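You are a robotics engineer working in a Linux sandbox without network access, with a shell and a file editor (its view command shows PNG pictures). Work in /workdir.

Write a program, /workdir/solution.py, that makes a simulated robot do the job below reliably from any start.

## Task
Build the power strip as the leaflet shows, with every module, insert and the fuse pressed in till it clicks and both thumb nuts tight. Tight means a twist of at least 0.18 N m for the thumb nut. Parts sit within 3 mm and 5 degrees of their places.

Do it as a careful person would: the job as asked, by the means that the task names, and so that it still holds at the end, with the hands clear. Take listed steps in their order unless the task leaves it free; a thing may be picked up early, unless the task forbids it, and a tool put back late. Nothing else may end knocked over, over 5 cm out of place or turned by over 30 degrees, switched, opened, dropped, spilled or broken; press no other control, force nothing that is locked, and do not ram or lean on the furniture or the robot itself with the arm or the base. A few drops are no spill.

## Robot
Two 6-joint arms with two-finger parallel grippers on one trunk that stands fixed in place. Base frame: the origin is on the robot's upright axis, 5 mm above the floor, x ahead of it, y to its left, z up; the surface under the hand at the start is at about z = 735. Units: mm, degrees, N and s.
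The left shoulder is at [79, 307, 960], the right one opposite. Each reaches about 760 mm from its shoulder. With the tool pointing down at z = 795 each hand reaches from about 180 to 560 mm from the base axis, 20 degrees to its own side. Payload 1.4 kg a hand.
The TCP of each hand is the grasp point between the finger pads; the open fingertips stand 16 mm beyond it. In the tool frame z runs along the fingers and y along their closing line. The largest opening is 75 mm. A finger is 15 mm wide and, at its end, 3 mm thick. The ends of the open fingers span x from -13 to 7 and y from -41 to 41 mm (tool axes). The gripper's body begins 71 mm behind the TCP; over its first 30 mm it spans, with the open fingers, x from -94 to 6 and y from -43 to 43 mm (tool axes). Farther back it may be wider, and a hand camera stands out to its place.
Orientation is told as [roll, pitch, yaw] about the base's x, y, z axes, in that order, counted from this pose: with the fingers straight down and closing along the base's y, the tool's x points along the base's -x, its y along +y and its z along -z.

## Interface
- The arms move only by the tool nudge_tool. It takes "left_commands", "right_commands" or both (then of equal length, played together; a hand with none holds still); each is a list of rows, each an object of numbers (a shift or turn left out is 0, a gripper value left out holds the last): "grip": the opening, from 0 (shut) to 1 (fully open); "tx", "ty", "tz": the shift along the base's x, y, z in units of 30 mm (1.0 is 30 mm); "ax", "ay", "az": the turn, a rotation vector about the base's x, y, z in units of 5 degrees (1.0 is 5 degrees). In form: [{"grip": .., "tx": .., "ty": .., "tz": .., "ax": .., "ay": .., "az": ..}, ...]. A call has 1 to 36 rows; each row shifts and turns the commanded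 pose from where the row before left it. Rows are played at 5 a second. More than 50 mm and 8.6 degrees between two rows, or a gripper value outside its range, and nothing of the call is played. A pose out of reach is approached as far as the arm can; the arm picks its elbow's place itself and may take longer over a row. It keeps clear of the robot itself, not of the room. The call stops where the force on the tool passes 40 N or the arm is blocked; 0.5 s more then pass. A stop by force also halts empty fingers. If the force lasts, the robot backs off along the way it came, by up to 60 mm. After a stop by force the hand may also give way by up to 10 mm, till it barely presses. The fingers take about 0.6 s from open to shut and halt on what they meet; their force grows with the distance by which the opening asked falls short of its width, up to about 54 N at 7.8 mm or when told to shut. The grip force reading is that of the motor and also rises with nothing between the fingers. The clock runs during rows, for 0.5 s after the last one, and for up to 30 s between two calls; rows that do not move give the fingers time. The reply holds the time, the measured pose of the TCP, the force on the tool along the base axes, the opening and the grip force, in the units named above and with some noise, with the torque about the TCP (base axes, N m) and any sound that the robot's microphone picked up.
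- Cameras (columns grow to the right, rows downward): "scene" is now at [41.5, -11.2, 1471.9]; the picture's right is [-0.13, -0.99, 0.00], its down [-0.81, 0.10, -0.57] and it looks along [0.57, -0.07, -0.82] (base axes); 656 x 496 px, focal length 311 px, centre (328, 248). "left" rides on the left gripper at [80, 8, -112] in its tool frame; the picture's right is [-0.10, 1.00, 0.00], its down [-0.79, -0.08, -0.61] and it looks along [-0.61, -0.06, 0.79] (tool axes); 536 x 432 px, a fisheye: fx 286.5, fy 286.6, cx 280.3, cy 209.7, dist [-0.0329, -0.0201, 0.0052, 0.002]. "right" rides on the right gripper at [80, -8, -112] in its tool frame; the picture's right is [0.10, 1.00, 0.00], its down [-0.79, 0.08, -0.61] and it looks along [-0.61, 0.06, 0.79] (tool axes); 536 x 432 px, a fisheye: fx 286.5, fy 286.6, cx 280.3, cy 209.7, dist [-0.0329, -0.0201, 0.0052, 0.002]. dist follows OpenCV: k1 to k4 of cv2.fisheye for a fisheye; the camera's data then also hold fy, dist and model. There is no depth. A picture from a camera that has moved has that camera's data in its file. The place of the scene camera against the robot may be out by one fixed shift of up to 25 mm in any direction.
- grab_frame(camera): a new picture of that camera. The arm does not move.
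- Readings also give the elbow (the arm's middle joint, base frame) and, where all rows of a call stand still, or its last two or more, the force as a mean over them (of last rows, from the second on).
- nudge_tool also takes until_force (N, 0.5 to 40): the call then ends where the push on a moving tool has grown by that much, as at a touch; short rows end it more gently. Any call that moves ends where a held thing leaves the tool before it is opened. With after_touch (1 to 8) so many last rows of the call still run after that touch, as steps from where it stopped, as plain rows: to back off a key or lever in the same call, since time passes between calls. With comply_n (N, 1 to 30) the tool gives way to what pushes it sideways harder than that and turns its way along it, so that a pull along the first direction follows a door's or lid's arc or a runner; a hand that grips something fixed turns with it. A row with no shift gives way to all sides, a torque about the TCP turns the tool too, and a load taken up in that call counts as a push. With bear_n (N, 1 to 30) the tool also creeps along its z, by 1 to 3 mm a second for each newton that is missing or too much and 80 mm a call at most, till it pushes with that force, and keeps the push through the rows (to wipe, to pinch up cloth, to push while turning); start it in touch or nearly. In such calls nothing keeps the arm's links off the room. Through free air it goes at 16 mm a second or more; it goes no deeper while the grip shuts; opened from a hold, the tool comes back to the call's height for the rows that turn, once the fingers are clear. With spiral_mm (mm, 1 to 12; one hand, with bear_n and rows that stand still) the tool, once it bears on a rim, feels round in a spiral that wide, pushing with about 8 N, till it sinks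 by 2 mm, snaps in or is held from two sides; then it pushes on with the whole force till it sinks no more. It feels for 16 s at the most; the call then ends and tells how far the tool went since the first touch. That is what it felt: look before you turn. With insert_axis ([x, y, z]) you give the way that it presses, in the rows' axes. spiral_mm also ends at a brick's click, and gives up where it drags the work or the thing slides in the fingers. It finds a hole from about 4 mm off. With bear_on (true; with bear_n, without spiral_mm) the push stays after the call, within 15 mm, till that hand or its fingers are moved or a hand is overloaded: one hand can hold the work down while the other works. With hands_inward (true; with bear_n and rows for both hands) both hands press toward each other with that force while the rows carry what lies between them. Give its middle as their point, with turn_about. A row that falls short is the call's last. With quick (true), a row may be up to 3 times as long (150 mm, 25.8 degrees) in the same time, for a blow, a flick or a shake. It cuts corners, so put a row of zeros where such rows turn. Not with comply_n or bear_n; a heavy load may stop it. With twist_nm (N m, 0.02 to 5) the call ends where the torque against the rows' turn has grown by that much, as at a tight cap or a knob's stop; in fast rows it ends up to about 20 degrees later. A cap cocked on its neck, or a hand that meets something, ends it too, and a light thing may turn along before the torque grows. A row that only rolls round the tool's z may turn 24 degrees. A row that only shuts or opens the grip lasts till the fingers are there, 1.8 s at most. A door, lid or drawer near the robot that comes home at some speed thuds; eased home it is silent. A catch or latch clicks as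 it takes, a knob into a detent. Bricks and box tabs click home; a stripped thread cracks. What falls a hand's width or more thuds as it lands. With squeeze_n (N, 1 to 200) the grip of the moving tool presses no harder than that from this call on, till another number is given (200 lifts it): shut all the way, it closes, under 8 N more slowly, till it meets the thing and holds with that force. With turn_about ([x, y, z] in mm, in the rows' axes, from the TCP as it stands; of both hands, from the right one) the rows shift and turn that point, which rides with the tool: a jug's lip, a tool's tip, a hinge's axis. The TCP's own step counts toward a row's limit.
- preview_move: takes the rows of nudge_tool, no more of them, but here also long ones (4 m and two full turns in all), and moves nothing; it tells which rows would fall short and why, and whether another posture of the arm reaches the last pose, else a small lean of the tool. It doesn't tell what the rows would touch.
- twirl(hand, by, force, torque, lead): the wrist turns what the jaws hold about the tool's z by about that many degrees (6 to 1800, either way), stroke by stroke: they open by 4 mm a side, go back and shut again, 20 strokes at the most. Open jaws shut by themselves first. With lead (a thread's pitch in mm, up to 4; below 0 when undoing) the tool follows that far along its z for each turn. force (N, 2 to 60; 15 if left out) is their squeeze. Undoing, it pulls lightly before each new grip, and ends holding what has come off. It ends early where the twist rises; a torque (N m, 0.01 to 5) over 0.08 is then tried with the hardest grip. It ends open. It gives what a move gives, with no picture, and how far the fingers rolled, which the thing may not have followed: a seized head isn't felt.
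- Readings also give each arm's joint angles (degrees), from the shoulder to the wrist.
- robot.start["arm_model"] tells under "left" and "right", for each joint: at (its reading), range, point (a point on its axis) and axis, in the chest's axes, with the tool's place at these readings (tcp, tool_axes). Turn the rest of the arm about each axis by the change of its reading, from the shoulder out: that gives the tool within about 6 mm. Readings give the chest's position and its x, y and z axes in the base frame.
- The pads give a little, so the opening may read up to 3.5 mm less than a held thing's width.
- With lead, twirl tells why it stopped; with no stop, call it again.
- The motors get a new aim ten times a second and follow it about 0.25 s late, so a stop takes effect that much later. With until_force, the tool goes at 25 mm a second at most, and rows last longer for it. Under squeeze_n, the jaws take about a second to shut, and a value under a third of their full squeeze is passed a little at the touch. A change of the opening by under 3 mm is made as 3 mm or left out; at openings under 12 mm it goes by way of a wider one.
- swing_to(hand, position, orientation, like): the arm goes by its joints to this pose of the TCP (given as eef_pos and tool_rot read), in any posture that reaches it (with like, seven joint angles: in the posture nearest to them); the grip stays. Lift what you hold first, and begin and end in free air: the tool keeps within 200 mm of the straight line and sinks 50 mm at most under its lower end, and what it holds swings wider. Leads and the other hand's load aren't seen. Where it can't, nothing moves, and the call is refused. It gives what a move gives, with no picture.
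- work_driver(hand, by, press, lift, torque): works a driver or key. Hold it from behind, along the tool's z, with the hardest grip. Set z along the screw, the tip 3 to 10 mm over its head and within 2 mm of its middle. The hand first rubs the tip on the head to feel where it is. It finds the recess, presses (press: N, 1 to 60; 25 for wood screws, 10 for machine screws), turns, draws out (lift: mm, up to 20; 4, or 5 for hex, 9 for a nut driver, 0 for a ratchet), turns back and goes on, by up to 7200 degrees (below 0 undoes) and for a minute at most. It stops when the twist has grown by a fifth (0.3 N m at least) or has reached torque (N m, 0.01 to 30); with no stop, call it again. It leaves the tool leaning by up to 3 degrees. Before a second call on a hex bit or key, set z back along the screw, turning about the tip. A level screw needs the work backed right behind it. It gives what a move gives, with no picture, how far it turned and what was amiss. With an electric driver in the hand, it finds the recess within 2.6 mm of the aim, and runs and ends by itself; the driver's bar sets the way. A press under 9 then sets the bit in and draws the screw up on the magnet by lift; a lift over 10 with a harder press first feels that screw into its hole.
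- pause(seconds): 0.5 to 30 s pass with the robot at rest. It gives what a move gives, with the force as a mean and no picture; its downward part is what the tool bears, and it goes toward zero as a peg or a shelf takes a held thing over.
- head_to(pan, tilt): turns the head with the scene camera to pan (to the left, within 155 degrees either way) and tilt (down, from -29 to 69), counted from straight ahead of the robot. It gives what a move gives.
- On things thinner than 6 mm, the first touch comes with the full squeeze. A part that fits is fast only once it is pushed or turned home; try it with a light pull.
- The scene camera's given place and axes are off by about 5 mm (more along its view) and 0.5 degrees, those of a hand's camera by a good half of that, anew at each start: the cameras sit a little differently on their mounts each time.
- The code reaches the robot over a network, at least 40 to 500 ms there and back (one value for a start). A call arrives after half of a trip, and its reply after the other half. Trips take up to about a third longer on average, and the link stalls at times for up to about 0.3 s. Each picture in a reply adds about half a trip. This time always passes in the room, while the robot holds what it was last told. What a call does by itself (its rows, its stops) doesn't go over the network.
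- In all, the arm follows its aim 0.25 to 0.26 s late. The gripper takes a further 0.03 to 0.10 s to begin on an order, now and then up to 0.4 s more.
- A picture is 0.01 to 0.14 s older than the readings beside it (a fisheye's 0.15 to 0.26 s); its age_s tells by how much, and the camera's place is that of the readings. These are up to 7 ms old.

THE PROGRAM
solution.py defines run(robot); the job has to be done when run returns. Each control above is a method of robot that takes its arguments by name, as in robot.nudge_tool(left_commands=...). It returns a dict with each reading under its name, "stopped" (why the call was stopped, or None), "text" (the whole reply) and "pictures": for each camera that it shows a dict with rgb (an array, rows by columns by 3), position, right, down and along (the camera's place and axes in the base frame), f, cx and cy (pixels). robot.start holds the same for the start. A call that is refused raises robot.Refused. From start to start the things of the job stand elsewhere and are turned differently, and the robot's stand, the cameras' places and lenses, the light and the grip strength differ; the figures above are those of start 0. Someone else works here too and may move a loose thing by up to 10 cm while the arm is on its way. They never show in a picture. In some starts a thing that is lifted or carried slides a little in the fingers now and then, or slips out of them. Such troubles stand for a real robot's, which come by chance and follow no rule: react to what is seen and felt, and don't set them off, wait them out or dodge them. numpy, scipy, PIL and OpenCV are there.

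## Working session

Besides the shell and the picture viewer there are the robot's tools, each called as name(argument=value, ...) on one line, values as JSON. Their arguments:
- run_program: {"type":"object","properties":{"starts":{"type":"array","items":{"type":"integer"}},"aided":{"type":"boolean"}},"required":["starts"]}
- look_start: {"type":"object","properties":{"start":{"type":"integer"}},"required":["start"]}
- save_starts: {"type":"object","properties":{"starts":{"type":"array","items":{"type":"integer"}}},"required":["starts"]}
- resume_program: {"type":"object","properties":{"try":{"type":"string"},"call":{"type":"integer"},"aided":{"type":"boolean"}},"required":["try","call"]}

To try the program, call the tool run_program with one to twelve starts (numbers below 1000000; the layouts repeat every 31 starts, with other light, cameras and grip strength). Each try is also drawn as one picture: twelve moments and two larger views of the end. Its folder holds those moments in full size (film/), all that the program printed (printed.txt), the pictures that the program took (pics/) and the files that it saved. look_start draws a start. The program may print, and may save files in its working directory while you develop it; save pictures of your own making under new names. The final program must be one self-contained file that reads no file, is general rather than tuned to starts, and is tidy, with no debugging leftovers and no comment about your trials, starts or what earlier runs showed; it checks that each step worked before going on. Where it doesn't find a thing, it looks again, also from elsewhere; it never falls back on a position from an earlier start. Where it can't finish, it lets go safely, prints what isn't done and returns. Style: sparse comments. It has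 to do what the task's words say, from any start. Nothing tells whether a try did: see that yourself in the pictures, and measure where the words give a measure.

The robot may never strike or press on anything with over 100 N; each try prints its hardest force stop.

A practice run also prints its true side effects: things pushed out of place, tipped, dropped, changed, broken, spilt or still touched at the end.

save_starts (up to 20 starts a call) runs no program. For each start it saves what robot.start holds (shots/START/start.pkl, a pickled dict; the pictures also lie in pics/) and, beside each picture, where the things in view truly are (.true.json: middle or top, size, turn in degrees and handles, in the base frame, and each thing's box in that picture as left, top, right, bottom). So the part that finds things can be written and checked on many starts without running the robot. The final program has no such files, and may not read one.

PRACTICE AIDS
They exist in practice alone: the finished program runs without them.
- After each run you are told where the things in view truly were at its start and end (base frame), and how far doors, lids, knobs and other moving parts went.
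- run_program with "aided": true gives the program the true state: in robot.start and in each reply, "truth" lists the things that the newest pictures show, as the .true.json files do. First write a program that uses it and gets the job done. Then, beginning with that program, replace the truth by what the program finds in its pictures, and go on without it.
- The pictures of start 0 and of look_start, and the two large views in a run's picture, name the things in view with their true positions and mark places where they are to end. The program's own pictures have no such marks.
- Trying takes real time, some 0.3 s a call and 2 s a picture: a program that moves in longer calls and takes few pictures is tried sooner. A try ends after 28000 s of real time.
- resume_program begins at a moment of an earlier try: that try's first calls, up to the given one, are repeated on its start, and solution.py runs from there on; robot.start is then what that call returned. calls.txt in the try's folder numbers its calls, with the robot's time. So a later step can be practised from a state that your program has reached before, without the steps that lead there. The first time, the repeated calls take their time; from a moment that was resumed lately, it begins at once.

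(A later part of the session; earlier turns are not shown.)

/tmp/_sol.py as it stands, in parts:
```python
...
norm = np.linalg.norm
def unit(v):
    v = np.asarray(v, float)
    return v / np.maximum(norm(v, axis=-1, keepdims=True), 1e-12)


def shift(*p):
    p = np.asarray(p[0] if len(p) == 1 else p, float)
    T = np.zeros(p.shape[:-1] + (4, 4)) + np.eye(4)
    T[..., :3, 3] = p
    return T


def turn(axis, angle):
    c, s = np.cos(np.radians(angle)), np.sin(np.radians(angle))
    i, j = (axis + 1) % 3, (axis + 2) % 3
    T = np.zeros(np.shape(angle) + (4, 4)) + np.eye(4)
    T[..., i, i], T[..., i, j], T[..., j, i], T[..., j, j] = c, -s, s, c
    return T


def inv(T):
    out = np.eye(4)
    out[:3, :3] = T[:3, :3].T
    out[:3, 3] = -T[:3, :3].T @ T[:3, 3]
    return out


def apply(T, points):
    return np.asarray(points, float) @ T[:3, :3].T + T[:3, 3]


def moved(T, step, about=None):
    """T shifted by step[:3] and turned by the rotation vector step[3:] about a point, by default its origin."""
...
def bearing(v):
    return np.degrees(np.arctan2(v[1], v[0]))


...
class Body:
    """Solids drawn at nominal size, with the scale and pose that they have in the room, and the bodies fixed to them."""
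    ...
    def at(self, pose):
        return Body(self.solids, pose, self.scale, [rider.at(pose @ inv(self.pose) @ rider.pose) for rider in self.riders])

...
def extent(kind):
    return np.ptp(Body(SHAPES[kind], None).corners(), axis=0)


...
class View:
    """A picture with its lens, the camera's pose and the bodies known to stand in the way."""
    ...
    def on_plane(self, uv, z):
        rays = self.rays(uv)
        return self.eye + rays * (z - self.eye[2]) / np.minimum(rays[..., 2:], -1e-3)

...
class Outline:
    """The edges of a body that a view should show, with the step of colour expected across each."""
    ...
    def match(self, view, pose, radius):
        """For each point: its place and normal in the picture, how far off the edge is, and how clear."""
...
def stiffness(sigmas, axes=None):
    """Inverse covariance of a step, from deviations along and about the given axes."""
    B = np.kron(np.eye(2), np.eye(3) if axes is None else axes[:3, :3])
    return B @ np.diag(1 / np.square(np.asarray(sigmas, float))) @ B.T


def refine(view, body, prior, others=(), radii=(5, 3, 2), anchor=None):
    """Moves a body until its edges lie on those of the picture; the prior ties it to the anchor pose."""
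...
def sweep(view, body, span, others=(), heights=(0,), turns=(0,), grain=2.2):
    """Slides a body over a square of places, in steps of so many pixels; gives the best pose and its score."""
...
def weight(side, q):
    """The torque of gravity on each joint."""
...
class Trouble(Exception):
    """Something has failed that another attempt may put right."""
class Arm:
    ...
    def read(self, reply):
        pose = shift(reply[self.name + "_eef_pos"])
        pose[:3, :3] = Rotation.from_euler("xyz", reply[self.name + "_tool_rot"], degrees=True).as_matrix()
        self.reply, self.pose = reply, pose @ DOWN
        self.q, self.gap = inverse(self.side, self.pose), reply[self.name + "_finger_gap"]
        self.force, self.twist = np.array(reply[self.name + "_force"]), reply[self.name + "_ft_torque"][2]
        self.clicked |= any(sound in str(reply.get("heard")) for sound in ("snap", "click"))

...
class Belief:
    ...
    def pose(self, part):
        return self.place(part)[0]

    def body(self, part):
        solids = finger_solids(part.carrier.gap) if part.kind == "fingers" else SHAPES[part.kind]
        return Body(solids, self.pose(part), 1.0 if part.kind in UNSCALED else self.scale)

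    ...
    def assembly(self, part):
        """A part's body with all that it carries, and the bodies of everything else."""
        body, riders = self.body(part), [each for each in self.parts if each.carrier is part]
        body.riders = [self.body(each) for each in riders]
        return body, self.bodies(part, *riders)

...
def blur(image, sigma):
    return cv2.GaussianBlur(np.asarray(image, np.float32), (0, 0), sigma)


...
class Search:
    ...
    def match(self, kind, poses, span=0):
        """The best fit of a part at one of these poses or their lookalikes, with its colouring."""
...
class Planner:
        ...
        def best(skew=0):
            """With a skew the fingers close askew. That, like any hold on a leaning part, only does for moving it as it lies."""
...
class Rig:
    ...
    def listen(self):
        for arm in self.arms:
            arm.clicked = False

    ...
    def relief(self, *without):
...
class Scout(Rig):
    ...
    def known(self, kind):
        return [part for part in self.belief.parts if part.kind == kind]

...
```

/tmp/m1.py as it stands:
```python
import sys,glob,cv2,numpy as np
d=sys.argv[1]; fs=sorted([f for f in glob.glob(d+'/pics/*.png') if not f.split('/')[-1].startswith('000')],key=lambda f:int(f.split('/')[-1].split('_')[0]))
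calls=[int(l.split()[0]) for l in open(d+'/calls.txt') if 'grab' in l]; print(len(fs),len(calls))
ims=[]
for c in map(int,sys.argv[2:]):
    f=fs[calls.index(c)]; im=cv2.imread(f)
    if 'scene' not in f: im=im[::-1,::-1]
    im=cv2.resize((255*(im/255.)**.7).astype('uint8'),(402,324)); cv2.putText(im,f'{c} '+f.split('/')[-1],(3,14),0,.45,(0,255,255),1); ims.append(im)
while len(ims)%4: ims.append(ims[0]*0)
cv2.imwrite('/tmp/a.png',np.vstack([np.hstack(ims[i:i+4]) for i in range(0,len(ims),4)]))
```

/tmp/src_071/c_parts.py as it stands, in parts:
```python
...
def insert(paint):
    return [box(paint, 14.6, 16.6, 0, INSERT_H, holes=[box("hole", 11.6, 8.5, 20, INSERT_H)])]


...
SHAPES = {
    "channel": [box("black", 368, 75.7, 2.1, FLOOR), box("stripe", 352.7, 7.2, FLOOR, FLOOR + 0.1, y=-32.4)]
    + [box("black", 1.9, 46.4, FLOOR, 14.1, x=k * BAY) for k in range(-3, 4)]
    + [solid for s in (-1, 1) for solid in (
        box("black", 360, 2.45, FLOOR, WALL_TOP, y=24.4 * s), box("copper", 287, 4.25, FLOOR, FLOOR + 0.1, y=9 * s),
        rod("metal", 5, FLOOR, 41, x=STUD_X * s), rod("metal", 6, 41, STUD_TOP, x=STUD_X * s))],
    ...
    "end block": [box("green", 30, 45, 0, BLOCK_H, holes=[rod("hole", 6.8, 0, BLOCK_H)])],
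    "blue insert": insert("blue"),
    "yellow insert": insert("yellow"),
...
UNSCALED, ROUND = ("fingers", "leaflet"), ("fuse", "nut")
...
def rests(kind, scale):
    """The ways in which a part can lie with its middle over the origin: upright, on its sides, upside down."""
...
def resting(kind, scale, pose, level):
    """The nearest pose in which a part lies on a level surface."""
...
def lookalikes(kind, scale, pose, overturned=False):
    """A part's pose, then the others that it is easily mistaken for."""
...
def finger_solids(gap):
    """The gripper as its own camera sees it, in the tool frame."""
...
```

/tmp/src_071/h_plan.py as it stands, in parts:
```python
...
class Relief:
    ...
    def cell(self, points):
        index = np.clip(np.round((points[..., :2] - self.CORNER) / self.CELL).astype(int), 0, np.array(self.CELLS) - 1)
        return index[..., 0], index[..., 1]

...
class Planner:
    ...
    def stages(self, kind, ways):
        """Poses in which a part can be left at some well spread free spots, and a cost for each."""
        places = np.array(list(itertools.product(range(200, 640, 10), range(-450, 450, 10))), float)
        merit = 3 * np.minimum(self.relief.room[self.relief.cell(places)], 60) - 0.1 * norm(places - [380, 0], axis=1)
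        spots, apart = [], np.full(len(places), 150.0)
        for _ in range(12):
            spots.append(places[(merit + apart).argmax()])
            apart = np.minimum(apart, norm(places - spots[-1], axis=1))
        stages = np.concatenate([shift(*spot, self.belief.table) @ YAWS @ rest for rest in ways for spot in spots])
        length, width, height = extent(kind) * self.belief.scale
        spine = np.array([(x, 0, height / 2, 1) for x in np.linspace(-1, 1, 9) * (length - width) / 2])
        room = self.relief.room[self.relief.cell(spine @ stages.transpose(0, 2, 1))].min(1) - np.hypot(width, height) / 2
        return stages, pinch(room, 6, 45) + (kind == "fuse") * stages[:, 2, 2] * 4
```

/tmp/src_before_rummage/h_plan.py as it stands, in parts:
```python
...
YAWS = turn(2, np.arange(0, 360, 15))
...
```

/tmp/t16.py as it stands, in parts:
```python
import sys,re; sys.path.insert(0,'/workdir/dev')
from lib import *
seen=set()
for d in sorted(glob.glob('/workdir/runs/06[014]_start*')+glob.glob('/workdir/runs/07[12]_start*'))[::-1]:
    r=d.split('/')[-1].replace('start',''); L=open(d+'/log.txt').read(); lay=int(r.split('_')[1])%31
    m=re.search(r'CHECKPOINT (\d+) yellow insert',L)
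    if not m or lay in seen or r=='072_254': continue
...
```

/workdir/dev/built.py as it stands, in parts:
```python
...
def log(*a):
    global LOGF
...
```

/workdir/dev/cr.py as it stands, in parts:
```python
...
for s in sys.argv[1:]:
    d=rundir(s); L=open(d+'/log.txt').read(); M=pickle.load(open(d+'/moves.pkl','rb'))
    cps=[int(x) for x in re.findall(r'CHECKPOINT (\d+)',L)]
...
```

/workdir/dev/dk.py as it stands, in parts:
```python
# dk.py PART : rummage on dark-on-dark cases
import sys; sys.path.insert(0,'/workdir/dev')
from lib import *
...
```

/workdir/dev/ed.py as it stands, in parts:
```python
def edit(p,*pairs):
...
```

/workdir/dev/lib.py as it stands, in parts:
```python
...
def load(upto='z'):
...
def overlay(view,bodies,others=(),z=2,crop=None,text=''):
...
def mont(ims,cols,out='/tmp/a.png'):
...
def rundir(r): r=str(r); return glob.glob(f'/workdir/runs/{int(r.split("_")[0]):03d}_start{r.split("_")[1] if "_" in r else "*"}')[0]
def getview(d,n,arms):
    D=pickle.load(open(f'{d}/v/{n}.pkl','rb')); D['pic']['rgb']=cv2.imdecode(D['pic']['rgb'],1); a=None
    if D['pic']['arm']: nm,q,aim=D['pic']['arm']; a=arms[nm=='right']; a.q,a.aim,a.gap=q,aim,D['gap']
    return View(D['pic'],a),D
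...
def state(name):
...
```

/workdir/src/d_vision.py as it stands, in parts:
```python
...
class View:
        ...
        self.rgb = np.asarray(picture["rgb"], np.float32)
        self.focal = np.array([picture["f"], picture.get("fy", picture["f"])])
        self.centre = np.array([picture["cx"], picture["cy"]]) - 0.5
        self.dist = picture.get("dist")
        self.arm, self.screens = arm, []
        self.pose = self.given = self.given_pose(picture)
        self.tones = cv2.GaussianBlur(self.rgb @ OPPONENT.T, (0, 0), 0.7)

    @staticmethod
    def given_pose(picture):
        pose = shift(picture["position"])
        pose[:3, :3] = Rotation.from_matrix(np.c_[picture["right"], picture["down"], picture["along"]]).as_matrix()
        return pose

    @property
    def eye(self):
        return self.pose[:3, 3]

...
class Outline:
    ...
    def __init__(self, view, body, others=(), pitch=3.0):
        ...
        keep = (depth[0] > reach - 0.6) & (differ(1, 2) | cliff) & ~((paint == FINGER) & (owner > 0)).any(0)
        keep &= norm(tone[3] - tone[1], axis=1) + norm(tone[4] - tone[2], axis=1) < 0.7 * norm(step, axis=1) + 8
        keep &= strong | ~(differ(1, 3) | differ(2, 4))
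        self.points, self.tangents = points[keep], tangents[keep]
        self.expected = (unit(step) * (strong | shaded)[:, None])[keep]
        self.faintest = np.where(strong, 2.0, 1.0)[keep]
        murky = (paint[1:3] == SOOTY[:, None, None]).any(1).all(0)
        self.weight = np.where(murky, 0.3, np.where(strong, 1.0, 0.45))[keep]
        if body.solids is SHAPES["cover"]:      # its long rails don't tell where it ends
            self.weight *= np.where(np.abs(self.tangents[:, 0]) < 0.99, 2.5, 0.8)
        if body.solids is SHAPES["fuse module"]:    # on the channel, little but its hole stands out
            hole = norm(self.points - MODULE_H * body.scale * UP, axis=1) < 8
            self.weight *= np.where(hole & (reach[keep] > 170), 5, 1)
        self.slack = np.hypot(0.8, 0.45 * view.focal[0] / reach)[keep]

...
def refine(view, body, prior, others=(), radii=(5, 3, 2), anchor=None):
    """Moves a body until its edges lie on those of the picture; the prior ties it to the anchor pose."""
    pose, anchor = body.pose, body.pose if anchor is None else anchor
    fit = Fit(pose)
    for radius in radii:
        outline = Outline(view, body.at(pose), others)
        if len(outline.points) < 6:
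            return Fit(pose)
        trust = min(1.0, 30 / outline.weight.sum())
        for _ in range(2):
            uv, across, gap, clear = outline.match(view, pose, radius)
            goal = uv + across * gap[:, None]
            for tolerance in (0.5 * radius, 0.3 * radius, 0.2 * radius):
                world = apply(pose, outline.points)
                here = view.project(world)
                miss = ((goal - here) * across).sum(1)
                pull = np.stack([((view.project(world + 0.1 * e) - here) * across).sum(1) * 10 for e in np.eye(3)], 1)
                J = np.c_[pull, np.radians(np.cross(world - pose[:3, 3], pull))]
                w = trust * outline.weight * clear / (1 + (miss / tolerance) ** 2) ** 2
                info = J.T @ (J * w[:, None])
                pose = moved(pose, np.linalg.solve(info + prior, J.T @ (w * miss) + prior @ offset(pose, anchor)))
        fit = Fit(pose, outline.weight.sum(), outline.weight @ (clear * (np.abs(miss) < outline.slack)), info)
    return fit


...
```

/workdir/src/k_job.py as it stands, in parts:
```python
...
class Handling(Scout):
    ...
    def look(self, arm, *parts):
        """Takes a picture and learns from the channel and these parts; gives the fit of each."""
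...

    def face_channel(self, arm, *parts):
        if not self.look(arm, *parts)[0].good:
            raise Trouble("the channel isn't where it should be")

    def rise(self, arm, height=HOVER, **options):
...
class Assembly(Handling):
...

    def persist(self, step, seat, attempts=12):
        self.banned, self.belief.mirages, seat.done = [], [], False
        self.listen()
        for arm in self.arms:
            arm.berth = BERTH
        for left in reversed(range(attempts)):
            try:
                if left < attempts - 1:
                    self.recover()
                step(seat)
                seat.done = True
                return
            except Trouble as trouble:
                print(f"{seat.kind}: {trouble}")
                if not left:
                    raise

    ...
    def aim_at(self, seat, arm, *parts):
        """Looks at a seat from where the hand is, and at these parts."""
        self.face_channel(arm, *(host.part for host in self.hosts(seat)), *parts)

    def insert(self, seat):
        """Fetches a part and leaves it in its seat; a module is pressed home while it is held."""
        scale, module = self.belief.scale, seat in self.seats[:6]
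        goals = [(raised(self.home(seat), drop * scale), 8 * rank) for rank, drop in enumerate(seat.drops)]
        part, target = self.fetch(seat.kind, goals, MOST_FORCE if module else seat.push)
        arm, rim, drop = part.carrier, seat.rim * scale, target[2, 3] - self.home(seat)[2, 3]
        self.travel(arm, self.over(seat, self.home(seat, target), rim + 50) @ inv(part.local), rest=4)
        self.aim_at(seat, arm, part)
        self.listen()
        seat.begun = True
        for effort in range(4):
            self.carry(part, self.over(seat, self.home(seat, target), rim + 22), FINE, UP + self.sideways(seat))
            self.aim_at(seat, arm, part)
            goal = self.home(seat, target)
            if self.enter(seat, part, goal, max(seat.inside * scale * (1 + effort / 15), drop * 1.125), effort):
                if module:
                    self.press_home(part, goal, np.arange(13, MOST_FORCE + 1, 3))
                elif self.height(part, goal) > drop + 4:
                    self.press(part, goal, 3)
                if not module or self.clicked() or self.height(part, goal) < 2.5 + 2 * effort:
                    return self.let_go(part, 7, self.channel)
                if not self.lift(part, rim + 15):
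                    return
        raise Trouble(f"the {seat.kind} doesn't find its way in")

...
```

```bash
cd /workdir && export OMP_NUM_THREADS=1 && grep -n -A8 '"cover":' src/c_parts.py | head -14; cat > /tmp/t17.py <<'EOF'
import sys,re; sys.path.insert(0,'/workdir/dev')
from lib import *
def parts(v,b,bs):
    o=Outline(v,b,bs)
    if len(o.points)<6: return 0,0,0
    uv,ac,gap,cl=o.match(v,b.pose,2); ok=cl*(np.abs(gap)<o.slack); e=np.abs(o.tangents[:,0])<.99
    return o.weight@ok/o.weight.sum(), o.weight[e]@ok[e], o.weight[e].sum()
R=[]
for d in sorted(glob.glob('/workdir/runs/06[014]_start*')+glob.glob('/workdir/runs/07[12]_start*')):
    r=d.split('/')[-1].replace('start',''); first=True
    for m in re.finditer(r'see (\d+) cover (\S+) (\d+).*',open(d+'/log.txt').read()):
        n=int(m[1]); D=pickle.load(open(f'{d}/v/{n}.pkl','rb')); D['pic']['rgb']=cv2.imdecode(D['pic']['rgb'],1); v=View(D['pic'])
        k,P,S,v.pose,tool,others=[x for x in D['ms'] if x[0]=='cover'][-1]; v.screens=[Body(finger_solids(D['gap']),tool)]
        bs=[Body(SHAPES[k],Q,1 if k in UNSCALED else S) for k,Q in others]; b=Body(SHAPES['cover'],P,S); C=others[0][1]
        h=P[2,3]-C[2,3]; st='find' if first else 'table' if h<5 else 'held' if h>45 else 'seated'; first=False
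        row=[parts(v,b,bs)]
        for x in (-42,42):
            f=refine(v,b.at(P@shift(x,0,0)),stiffness([4,4,.5,.3,.3,3]),bs); row.append(parts(v,b.at(f.pose),bs))
        R.append((r,n,st,'BAD' in m[0],row))
pickle.dump(R,open('/tmp/ends.pkl','wb'))
for st in ('find','table','held','seated'):
    A=np.array([x[4] for x in R if x[2]==st and not x[3]]); T,F=A[:,0],A[:,1:].reshape(-1,3); q=[0,3,10,25,50]
    print(st,len(A),'bad',sum(x[3] for x in R if x[2]==st),'\n true share',np.percentile(T[:,0],q),'ends',np.percentile(T[:,1]/np.maximum(T[:,2],1),q),'n',np.percentile(T[:,1],q))
    q=[100,97,90,75,50]; print(' false share',np.percentile(F[:,0],q),'ends',np.percentile(F[:,1]/np.maximum(F[:,2],1),q),'n',np.percentile(F[:,1],q))
EOF
timeout 280 python3 /tmp/t17.py
```

```text
33:    "cover": [solid for s in (-1, 1) for solid in (
34-        box("metal", 360, 2.2, 0, COVER_H, y=24.9 * s),
35-        box("metal", PLATE_LENGTH, 47.6, COVER_H - PLATE, COVER_H, x=162.25 * s,
36-            holes=[rod("hole", 6.9, COVER_H - PLATE, COVER_H, x=STUD_X * s)]))],
37-    "fuse module": module("dark", rod("hole", 12.6, 16, MODULE_H)),
38-    "white module": mains("white"),
39-    "red module": mains("red"),
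40-    "charger": module("grey") + [box("slot", 12.6, 4.8, MODULE_H, MODULE_H + 0.1, y=y) for y in (-9.1, 9.1)],
41-    "data module": module("beige", *(box("beige", 15.4, 17.4, 20, MODULE_H, x=POCKET_X * s) for s in (-1, 1)))
--
90:    if kind == "cover":
91-        return pose @ shift(np.outer([0, -1, 1], [PLATE_LENGTH * scale, 0, 0]))
92-    flips = turn(1, (0, 90 if kind == "end block" else 180))[:1 + (overturned or pose[2, 2] < 0.9)]
93-    spins = turn(2, np.arange(0, 360 / len(twins(kind)), 90 if np.ptp(size[:2]) < 3 else 180))
find 60 bad 0 
 true share [0.62 0.65 0.67 0.7  0.75] ends [0.52 0.58 0.61 0.67 0.78] n [ 7.57 23.03 28.34 31.01 36.09]
 false share [0.93 0.79 0.66 0.62 0.57] ends [0.9  0.57 0.48 0.42 0.35] n [47.32 36.9  26.07 20.44 16.74]
table 63 bad 0 
 true share [0.65 0.67 0.7  0.75 0.8 ] ends [0.2  0.65 0.73 0.85 1.  ] n [ 7.8  32.45 38.86 43.31 54.  ]
 false share [0.84 0.79 0.77 0.74 0.66] ends [1.   0.54 0.36 0.24 0.14] n [71.93 48.86 28.2  14.66  7.88]
held 112 bad 2 
 true share [0.62 0.68 0.74 0.82 0.91] ends [0.03 0.68 0.84 0.91 0.99] n [  3.84  83.03  95.42 108.72 122.56]
 false share [0.96 0.87 0.85 0.79 0.5 ] ends [0.43 0.34 0.25 0.18 0.1 ] n [119.77  82.39  54.63  38.82  18.41]
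seated 65 bad 3 
 true share [0.69 0.75 0.81 0.91 0.97] ends [0.69 0.72 0.89 0.97 1.  ] n [ 4.5  20.81 29.7  60.12 70.5 ]
 false share [0.99 0.98 0.97 0.94 0.89] ends [1.   0.78 0.39 0.29 0.19] n [58.16 35.49 18.39  8.48  3.82]
```

```bash
cd /workdir/dev && cp -r ../src /tmp/src_073 && grep -n "^YAWS" ../src/*.py; cat > /tmp/e75.py <<'EOF'
from ed import edit
edit('src/d_vision.py',
'''        if body.solids is SHAPES["cover"]:      # its long rails don't tell where it ends
            self.weight *= np.where(np.abs(self.tangents[:, 0]) < 0.99, 2.5, 0.8)
''','''        self.ends = np.abs(self.tangents[:, 0]) < 0.99 if body.solids is SHAPES["cover"] else None
        if self.ends is not None:
            self.weight *= np.where(self.ends, 2.5, 0.8)
''',
'''    @staticmethod
    def lay(''','''    def tally(self, found):
        """The weight of the points found. The cover's rails fit anywhere along it, so they count only as far as its ends do."""
        if self.ends is None:
            return self.weight @ found
        share = self.weight @ (found * self.ends) / max(self.weight @ self.ends, 12)
        return min(self.weight @ found, (share + 0.15) * self.weight.sum())

    @staticmethod
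    def lay(''',
'''outline.weight @ (clear * (np.abs(miss) < outline.slack))''','''outline.tally(clear * (np.abs(miss) < outline.slack))''')
edit('src/h_plan.py',
('''        places = np.array(list(itertools.product(range(200''','''        spots, apart = [],'''),
'''        length, width, height = extent(kind) * self.belief.scale
        spine = np.array([(x, 0, height / 2, 1) for x in np.linspace(-1, 1, 9) * (length - width) / 2])
        yaws = turn(2, bearing(self.belief.pose(self.belief.parts[0])[:3, 0]) * (kind == "cover")) @ YAWS
        places = np.array(list(itertools.product(range(200, 640, 10), range(-450, 450, 10))), float)
        room = self.relief.room[self.relief.cell(places[:, None, None] + (spine @ yaws.transpose(0, 2, 1))[..., :2])]
        merit = (6 if kind == "cover" else 3) * np.minimum(room.min(2).max(1), 60) - 0.1 * norm(places - [380, 0], axis=1)
''',
('''        stages = np.concatenate([shift(*spot''','''        room = self.relief.room[self.relief.cell(spine @ stages'''),
'''        stages = np.concatenate([shift(*spot, self.belief.table) @ yaws @ rest for rest in ways for spot in spots])
''')
edit('src/k_job.py',
'''        if not self.look(arm, *parts)[0].good:
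            raise Trouble("the channel isn't where it should be")
''','''        """Looks at the channel and these parts; gives whether all of them are seen where they should be."""
        fits = self.look(arm, *parts)
        if not fits[0].good:
            raise Trouble("the channel isn't where it should be")
        return all(fit.good for fit in fits)
''',
'''        self.face_channel(arm, *(host.part''','''        return self.face_channel(arm, *(host.part''',
'''        self.aim_at(seat, arm, part)
        self.listen()
''','''        seen = self.aim_at(seat, arm, part)
        self.listen()
''',
'''            self.aim_at(seat, arm, part)
            goal =''','''            seen |= self.aim_at(seat, arm, part)
            if seat.kind == "cover" and not seen:   # it tips in the fingers, so its going in can't be told by feel alone
                raise Trouble("the cover isn't held as planned")
            goal =''',
'''attempts=12''','''attempts=16''')
EOF
PYTHONPATH=/workdir/dev python3 /tmp/e75.py; export OMP_NUM_THREADS=1; python3 - <<'EOF'
import pickle,numpy as np
for r,n,st,bad,row in pickle.load(open('/tmp/ends.pkl','rb')):
    s,c,e=row[0]; new=min(s,c/max(e,12)+.15)
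    if bad or new<.64: print(r,n,st,bad,'%.2f -> %.2f'%(s,new),'ends %.0f/%.0f'%(c,e),[('%.2f'%min(a,b/max(d,12)+.15)) for a,b,d in row[1:]])
EOF
timeout 250 python3 /tmp/t16.py
```

```text
../src/c_parts.py:54:YAWS = turn(2, np.arange(0, 360, 15))
061_180 436 table False 0.76 -> 0.35 ends 8/39 ['0.39', '0.15']
061_180 442 held False 0.62 -> 0.18 ends 4/120 ['0.30', '0.15']
061_180 453 seated True 0.38 -> 0.17 ends 1/62 ['0.25', '0.15']
061_180 457 seated True 0.20 -> 0.20 ends 16/187 ['0.22', '0.45']
061_180 459 seated True 0.36 -> 0.36 ends 56/172 ['0.21', '0.38']
064_193 507 seated False 0.99 -> 0.53 ends 4/6 ['0.15', '0.42']
071_237 713 held True 0.45 -> 0.17 ends 2/119 ['0.15', '0.31']
071_237 717 held True 0.49 -> 0.17 ends 3/111 ['0.15', '0.29']
072_254 66 find False 0.62 -> 0.62 ends 8/12 ['0.28', '0.44']
072_274 26 stages ok 0 min inf move inf True [397. 289.] 3s
072_256 8 stages ok 4 min 2.8 move 16.5 False [ 390. -310.] 3s
072_255 7 stages ok 28 min 0.7 move 14.3 False [430. -60.] 4s
072_253 5 stages ok 34 min 1.1 move 18.3 False [560. -10.] 2s
072_252 4 stages ok 14 min 1.8 move 18.2 False [ 530. -100.] 1s
072_251 3 stages ok 18 min 1.6 move 17.1 False [530. 430.] 2s
072_249 1 stages ok 24 min 0.9 move 14.1 False [340. 220.] 4s
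072_248 0 stages ok 16 min 2.1 move 15.5 False [400.  20.] 4s
072_247 30 stages ok 26 min 0.5 move 13.8 False [430. 100.] 3s
072_246 29 stages ok 0 min inf move inf True [522.  62.] 3s
071_245 28 stages ok 10 min 2.0 move 15.9 False [340.  70.] 3s
071_244 27 stages ok 18 min 2.0 move 16.4 False [470. 380.] 3s
071_242 25 stages ok 56 min 0.4 move 13.6 False [380. 210.] 3s
071_241 24 stages ok 0 min inf move inf True [564. -34.] 2s
071_240 23 stages ok 22 min 1.7 move 15.3 False [490.  30.] 3s
071_239 22 stages ok 14 min 2.2 move 17.5 False [570. 330.] 2s
071_238 21 stages ok 0 min inf move inf True [490.  97.] 3s
071_237 20 stages ok 26 min 0.3 move 14.1 False [ 560. -250.] 1s
071_236 19 stages ok 16 min 2.2 move 16.2 False [330.  80.] 3s
071_235 18 stages ok 34 min 0.8 move 14.3 False [320. 230.] 3s
071_234 17 stages ok 24 min 0.3 move 14.8 False [580. -20.] 1s
064_195 9 stages ok 52 min 0.0 move 13.1 False [410. 300.] 3s
061_188 2 stages ok 0 min inf move inf True [436. -63.] 3s
060_171 16 stages ok 20 min 1.4 move 17.2 False [ 580. -150.] 1s
060_170 15 stages ok 18 min 1.5 move 15.8 False [480. 350.] 2s
060_169 14 stages ok 40 min 0.3 move 13.7 False [380. -90.] 3s
060_168 13 stages ok 14 min 1.2 move 15.3 False [ 410. -240.] 3s
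060_167 12 stages ok 10 min 1.6 move 14.9 False [ 350. -290.] 3s
060_166 11 stages ok 16 min 1.3 move inf True [524.  68.] 1s
```

```bash
cd /workdir && awk '/head_to/{printf "%s@%d ",$1,$2}' runs/073_start257/calls.txt; echo; grep grab runs/073_start257/calls.txt | awk '$1>380 && $1<1000{printf "%s ",$1}'; sed -n 60,122p src/c_parts.py
```

```text
5@9 55@158 395@1101 413@1165 555@1625 563@1658 577@1705 587@1734 597@1762 607@1791 617@1820 627@1849 665@1961 690@2068 760@2562 771@2622 838@3035 840@3038 
383 396 398 400 402 404 407 414 417 423 433 435 439 445 453 455 458 465 475 477 480 487 497 499 502 508 516 518 521 527 535 537 541 556 558 560 564 566 568 571 578 581 588 591 598 601 608 611 618 621 628 631 637 645 647 651 666 668 670 675 677 682 687 691 693 696 698 700 702 704 707 710 712 714 720 722 724 726 728 730 732 734 736 738 741 743 745 747 752 755 757 761 763 766 768 772 774 777 779 783 785 787 789 791 793 795 797 799 801 803 805 807 811 813 815 817 819 821 823 825 827 829 832 839 841 843 845 850 855 861 869 871 874 880 888 890 892 895 902 910 912 915 921 929 931 933 936 942 951 953 956 963 973 975 978 984 988 994 996 
def twins(kind):
    """The turns that leave a part as it is."""
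    return turn(2, np.arange(0, 360, 15 if kind in ROUND else 360 if kind in ("data module", "channel") else 180))


def rests(kind, scale):
    """The ways in which a part can lie with its middle over the origin: upright, on its sides, upside down."""
    if kind in ("channel", "cover"):
        return [np.eye(4)]
    sides = [turn(1, 81 if kind == "fuse" else 90)] + ([] if kind in ROUND else [turn(0, 90), turn(1, -90), turn(0, -90)])
    tilts = [np.eye(4), *sides, turn(1, 180)][:3 if kind == "end block" else None]
    corners = Body(SHAPES[kind], None, scale).corners()
    poses = [tilt @ shift(0, 0, -extent(kind)[2] * scale / 2) for tilt in tilts]
    return [raised(pose, -apply(pose, corners)[:, 2].min()) for pose in poses]


def resting(kind, scale, pose, level):
    """The nearest pose in which a part lies on a level surface."""
    poses = list(pose @ twins(kind))
    if kind == "end block":     # it is the same either way up
        poses += list(poses @ shift(0, 0, BLOCK_H * scale) @ turn(1, 180))
    pose, rest = max(itertools.product(poses, rests(kind, scale)), key=lambda pair: round(pair[0][2, :3] @ pair[1][2, :3], 3))
    stand = pose @ inv(rest)
    return shift(*stand[:2, 3], level) @ turn(2, bearing(stand[:3, 0])) @ rest


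def lookalikes(kind, scale, pose, overturned=False):
    """A part's pose, then the others that it is easily mistaken for."""
    size, middle = extent(kind), shift(0, 0, extent(kind)[2] * scale / 2)
    if kind == "cover":
        return pose @ shift(np.outer([0, -1, 1], [PLATE_LENGTH * scale, 0, 0]))
    flips = turn(1, (0, 90 if kind == "end block" else 180))[:1 + (overturned or pose[2, 2] < 0.9)]
    spins = turn(2, np.arange(0, 360 / len(twins(kind)), 90 if np.ptp(size[:2]) < 3 else 180))
    return pose @ middle @ (flips[:, None] @ spins).reshape(-1, 4, 4) @ inv(middle)


def middle_of(kind, scale, pose):
    return apply(pose, extent(kind)[2] * scale / 2 * UP)


def tumbles(kind, scale):
    """The ways in which a part can lie askew over the origin, a module with its face up."""
    leans = [np.eye(4)] + [yaw @ turn(1, lean) @ yaw.T for lean in (18, 36) for yaw in YAWS[::72 // lean]]
    poses = []
    for rest in rests(kind, scale)[:1 if kind in MODULES else None:1 + (kind == "nut")]:
        middle = shift(middle_of(kind, scale, rest))
        yaws = YAWS[:len(YAWS) // (len(twins(kind)) if abs(rest[2, 2]) > 0.9 else 1 if kind in ROUND else 2)]
        poses += [middle @ lean @ yaws @ inv(middle) @ rest for lean in leans]
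    return np.concatenate(poses)


def finger_solids(gap):
    """The gripper as its own camera sees it, in the tool frame."""
    tip = [(7, 0, 16), (7, 2.5, 16), (-5, 0, 16), (-5, 2.5, 16), (7, 0.3, -9), (7, 7, -9), (-26, 0.3, -9), (-26, 7, -9)]
    root = tip[4:] + [(7, 27, -51), (7, 27, -71), (7, 3, -71), (-60, 1, -49), (-94, 1, -62), (-94, 27, -62), (-94, 1, -71)]
    solids = [wedge("finger", list(itertools.product((-94, 8), (-45, 45), (-200, -63))))]
    for s in (-1, 1):
        for corners, lines in ((tip, [(0, 1), (0, 2), (1, 5), (2, 6)]), (root, [])):
            solids.append(wedge("finger", [(x, s * (gap / 2 + y), z) for x, y, z in corners], lines))
    return solids
```

```bash
cd /workdir && export OMP_NUM_THREADS=1 && cat > /tmp/t18.py <<'EOF'
import sys,re; sys.path.insert(0,'/workdir/dev')
from lib import *
ims=[]
for r in '072_274 072_246 071_241 071_238 061_188 060_166'.split():
    m=re.search(r'CHECKPOINT (\d+) yellow insert',open(rundir(r)+'/log.txt').read()); j=state(f'{r}/{m[1]}'); B=j.belief; c=j.known('cover')[0]; R=j.relief(c)
    h=np.clip(R.maps[...,0]-B.table,-100,150); im=cv2.applyColorMap(((h+100)).astype('uint8'),cv2.COLORMAP_JET)[...,::-1].copy()
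    sp=apply(B.pose(c),np.outer(np.linspace(-154,154,9)*B.scale,[1,0,0])); print(r,R.room[R.cell(sp)])
    for a,b in zip(*R.cell(sp)): cv2.circle(im,(int(b),int(a)),1,(255,255,255),-1)
    ims.append(im[120:450,200:740][::-1,::-1])
mont(ims,3)
EOF
python3 /tmp/t18.py; cp /tmp/a.png /tmp/b.png; python3 /tmp/m1.py runs/073_start257 541 556 558 560 564 566 568 571 578 581 588 591 628 631 637 645
```

```text
072_274 [ 7.19 16.79 54.33 62.33 65.91 67.51 55.94 17.18  9.99]
072_246 [10.    8.39 23.97 60.39 37.18 34.39 34.   27.18  7.19]
071_241 [11.59 20.39 58.   70.   68.   64.   59.58 21.97 12.  ]
071_238 [10.   17.19  8.79 10.   10.79 10.   25.58 12.79  9.99]
061_188 [ 8.79 20.   58.   60.   59.97 58.   58.   21.19  8.  ]
060_166 [ 4.39 18.79 59.97 47.18 12.79 31.58 54.33 19.99 11.59]
258 258
```

View /tmp/b.png

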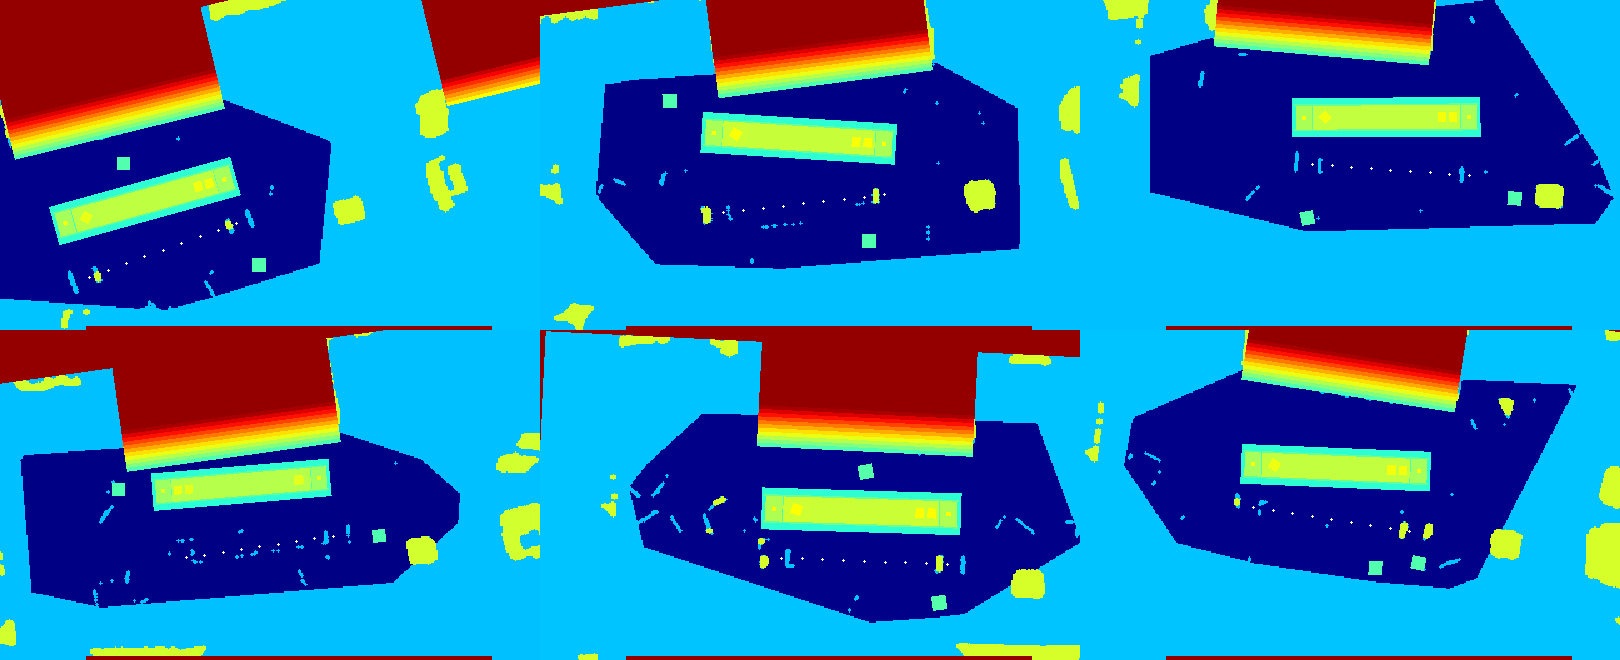

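View /tmp/a.png

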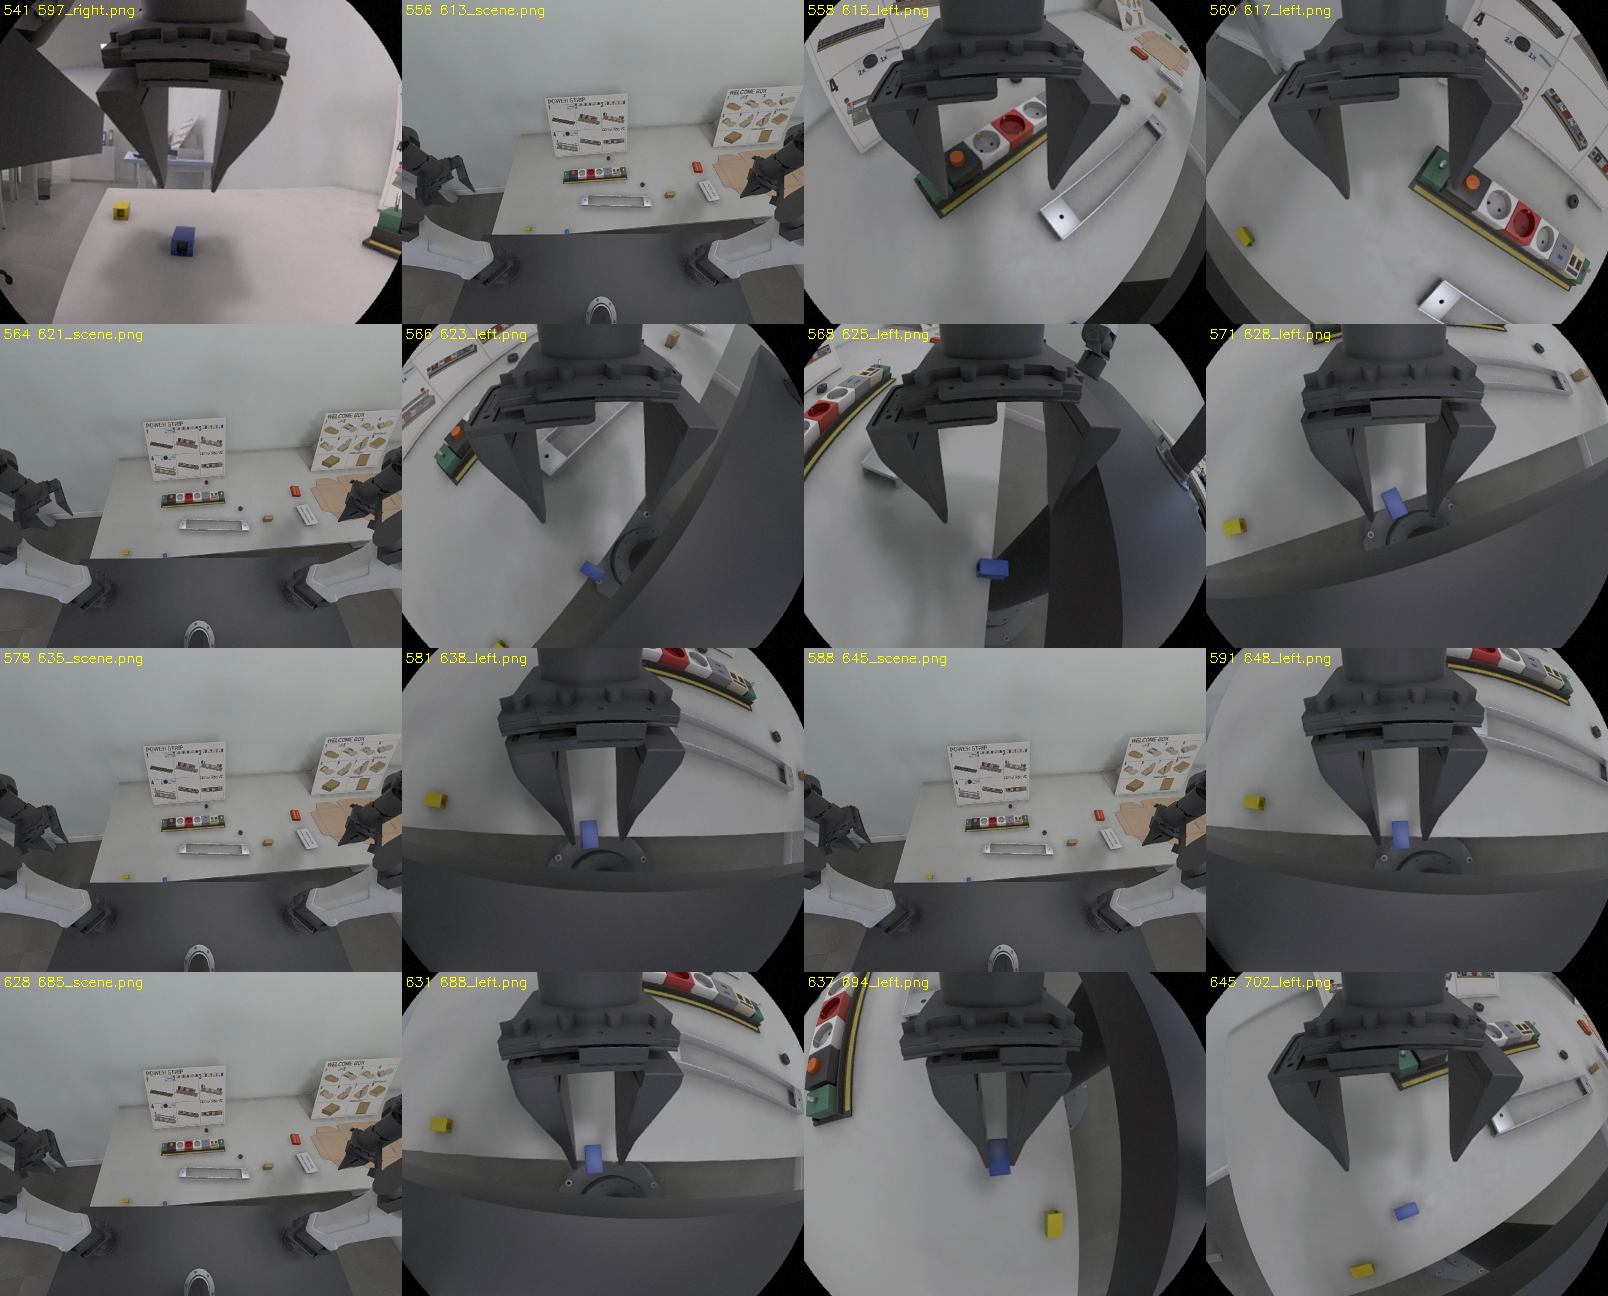

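```bash
cd /workdir && python3 /tmp/m1.py runs/073_start257 417 423 435 439 445 455 458 465 477 480 487 499 502 508 518 521
```

```text
258 258
```

View /tmp/a.png

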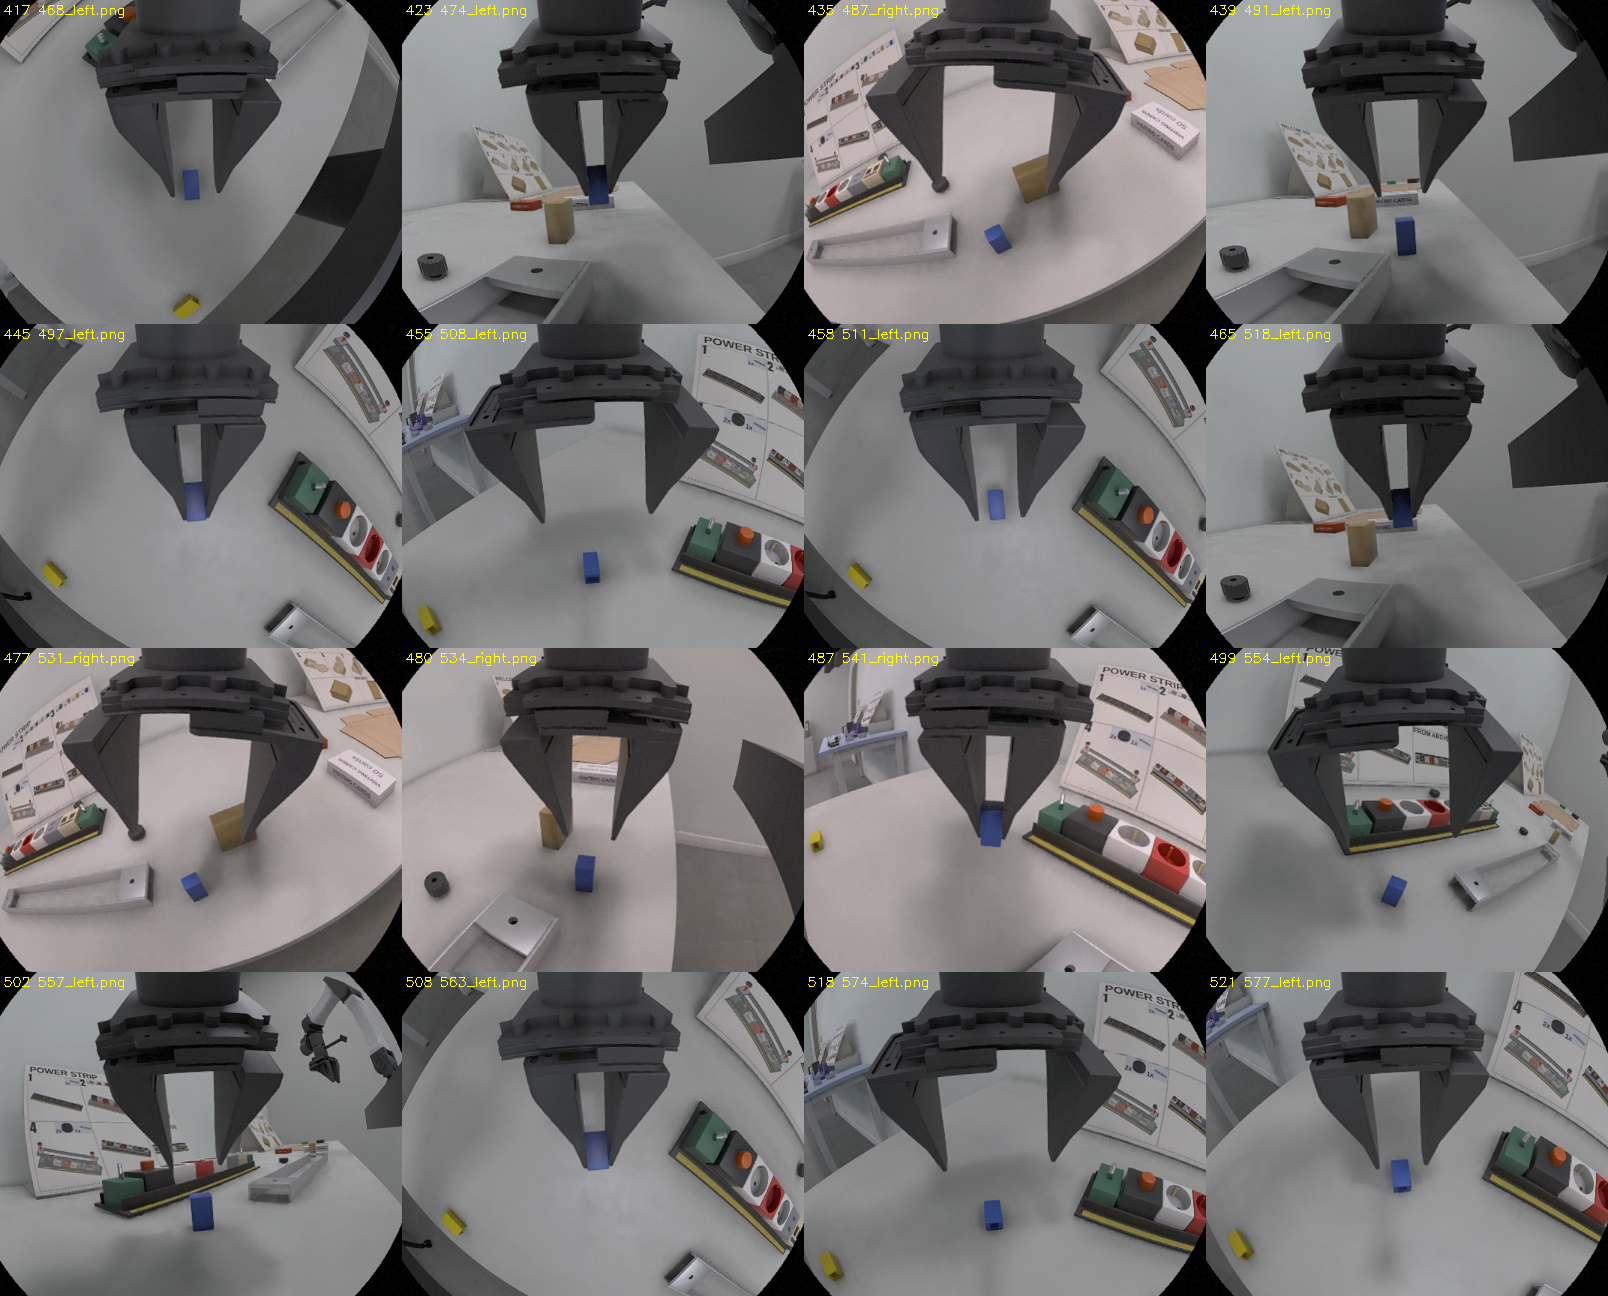

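```bash
cd /workdir && export OMP_NUM_THREADS=1 && sed -n 1,30p src/c_parts.py | grep -n -A4 -i "def insert"; grep -n "insert" src/c_parts.py; cat > /tmp/t19.py <<'EOF'
import sys,re,json; sys.path.insert(0,'/workdir/dev')
from lib import *
d='/workdir/runs/073_start257'; fs=sorted([f for f in glob.glob(d+'/pics/*.png') if not f.split('/')[-1].startswith('000')],key=lambda f:int(f.split('/')[-1].split('_')[0]))
calls=[int(l.split()[0]) for l in open(d+'/calls.txt') if 'grab' in l]
m=re.search(r'CHECKPOINT (\d+) fuse \d',open(rundir('64_195')+'/log.txt').read()); j=state(f'64_195/{m[1]}'); B=j.belief
body,others=B.assembly(j.channel); k='blue insert'; ims=[]; rng=np.random.default_rng(0); out=[]
for c in (455,458,518,521,581,591):
    f=fs[calls.index(c)]; p=json.load(open(f[:-3]+'json')); p['rgb']=cv2.imread(f)[...,::-1].copy(); v=View(p); best=None
    C=[moved(body.pose,np.r_[0,0,0,rng.normal(0,3,3)],v.eye+130*v.pose[:3,2]) for _ in range(40)]
    for P,s in sorted((sweep(v,body.at(P),25,others) for P in C),key=lambda x:-x[1])[:5]:
        ft=refine(v,body.at(P),stiffness([15,15,15,4,4,4]),others,(9,7,5,3,2))
        if not best or ft.merit>best.merit: best=ft
    v.pose=body.pose@inv(best.pose)@v.pose
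    r=v.rgb; uv=np.array(np.unravel_index(blur(r[...,2]-r[...,0],5).argmax(),r.shape[:2])[::-1]); xy=v.on_plane(uv,B.table+8)[:2]; b=Body(SHAPES[k],None,B.scale)
    C=[shift(*xy,B.table)@y@r for r in rests(k,B.scale)[1:3] for y in YAWS]
    ft=max((refine(v,b.at(P),stiffness([4,4,3,1,1,8])) for P in C),key=lambda f:f.merit); lvl=ft.pose[2,3]-resting(k,B.scale,ft.pose,0)[2,3]
    out.append((c,v,ft.pose,lvl,B.scale))
    F=[refine(v,b.at(resting(k,B.scale,P,lvl)),stiffness([3,3,1,.3,.3,2]),(),(4,2)) for P in lookalikes(k,B.scale,ft.pose)]
    print(c,'ch %.2f'%best.share,'lvl %.1f'%(lvl-B.table),[('to cam %.2f'%(f.pose[:3,2]@unit(v.eye-f.pose[:3,3])),'xy'[int(abs(f.pose[2,1])>.5)],'%.0f/%.0f m%.1f'%(f.count,f.expected,f.merit)) for f in F])
    ims+=[overlay(v,[b.at(f.pose)],z=4,crop=56,text=str(c)) for f in F]
pickle.dump(out,open('/tmp/ins.pkl','wb')); mont(ims,8)
EOF
timeout 400 python3 /tmp/t19.py
```

```text
18:def insert(paint):
19-    return [box(paint, 14.6, 16.6, 0, INSERT_H, holes=[box("hole", 11.6, 8.5, 20, INSERT_H)])]
20-
21-
22-def drawing(x, y, slant):
18:def insert(paint):
44:    "blue insert": insert("blue"),
45:    "yellow insert": insert("yellow"),
455 ch 0.89 lvl -1.2 [('to cam -0.55', 'y', '50/50 m49.7'), ('to cam -0.55', 'x', '34/50 m23.0'), ('to cam 0.63', 'y', '54/68 m44.9'), ('to cam 0.64', 'x', '30/65 m5.3')]
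458 ch 0.90 lvl 0.0 [('to cam 0.07', 'y', '23/37 m12.6'), ('to cam 0.07', 'x', '23/51 m2.8'), ('to cam 0.07', 'y', '21/37 m9.2'), ('to cam 0.07', 'x', '23/51 m2.9')]
518 ch 0.89 lvl -0.6 [('to cam 0.65', 'x', '63/63 m62.8'), ('to cam 0.65', 'y', '33/68 m8.2'), ('to cam -0.56', 'x', '50/50 m50.1'), ('to cam -0.57', 'y', '23/49 m4.9')]
521 ch 0.92 lvl 0.0 [('to cam -0.41', 'x', '66/66 m66.2'), ('to cam -0.40', 'y', '33/56 m17.0'), ('to cam 0.52', 'x', '69/70 m68.9'), ('to cam 0.52', 'y', '39/73 m14.8')]
581 ch 0.74 lvl -0.1 [('to cam 0.05', 'x', '28/40 m19.6'), ('to cam 0.05', 'y', '21/38 m9.0'), ('to cam 0.08', 'x', '28/40 m19.6'), ('to cam 0.08', 'y', '20/38 m7.5')]
591 ch 0.75 lvl -0.2 [('to cam 0.12', 'x', '18/38 m3.3'), ('to cam 0.12', 'y', '11/36 m-7.2'), ('to cam 0.01', 'x', '18/38 m3.3'), ('to cam 0.01', 'y', '11/36 m-7.3')]
```

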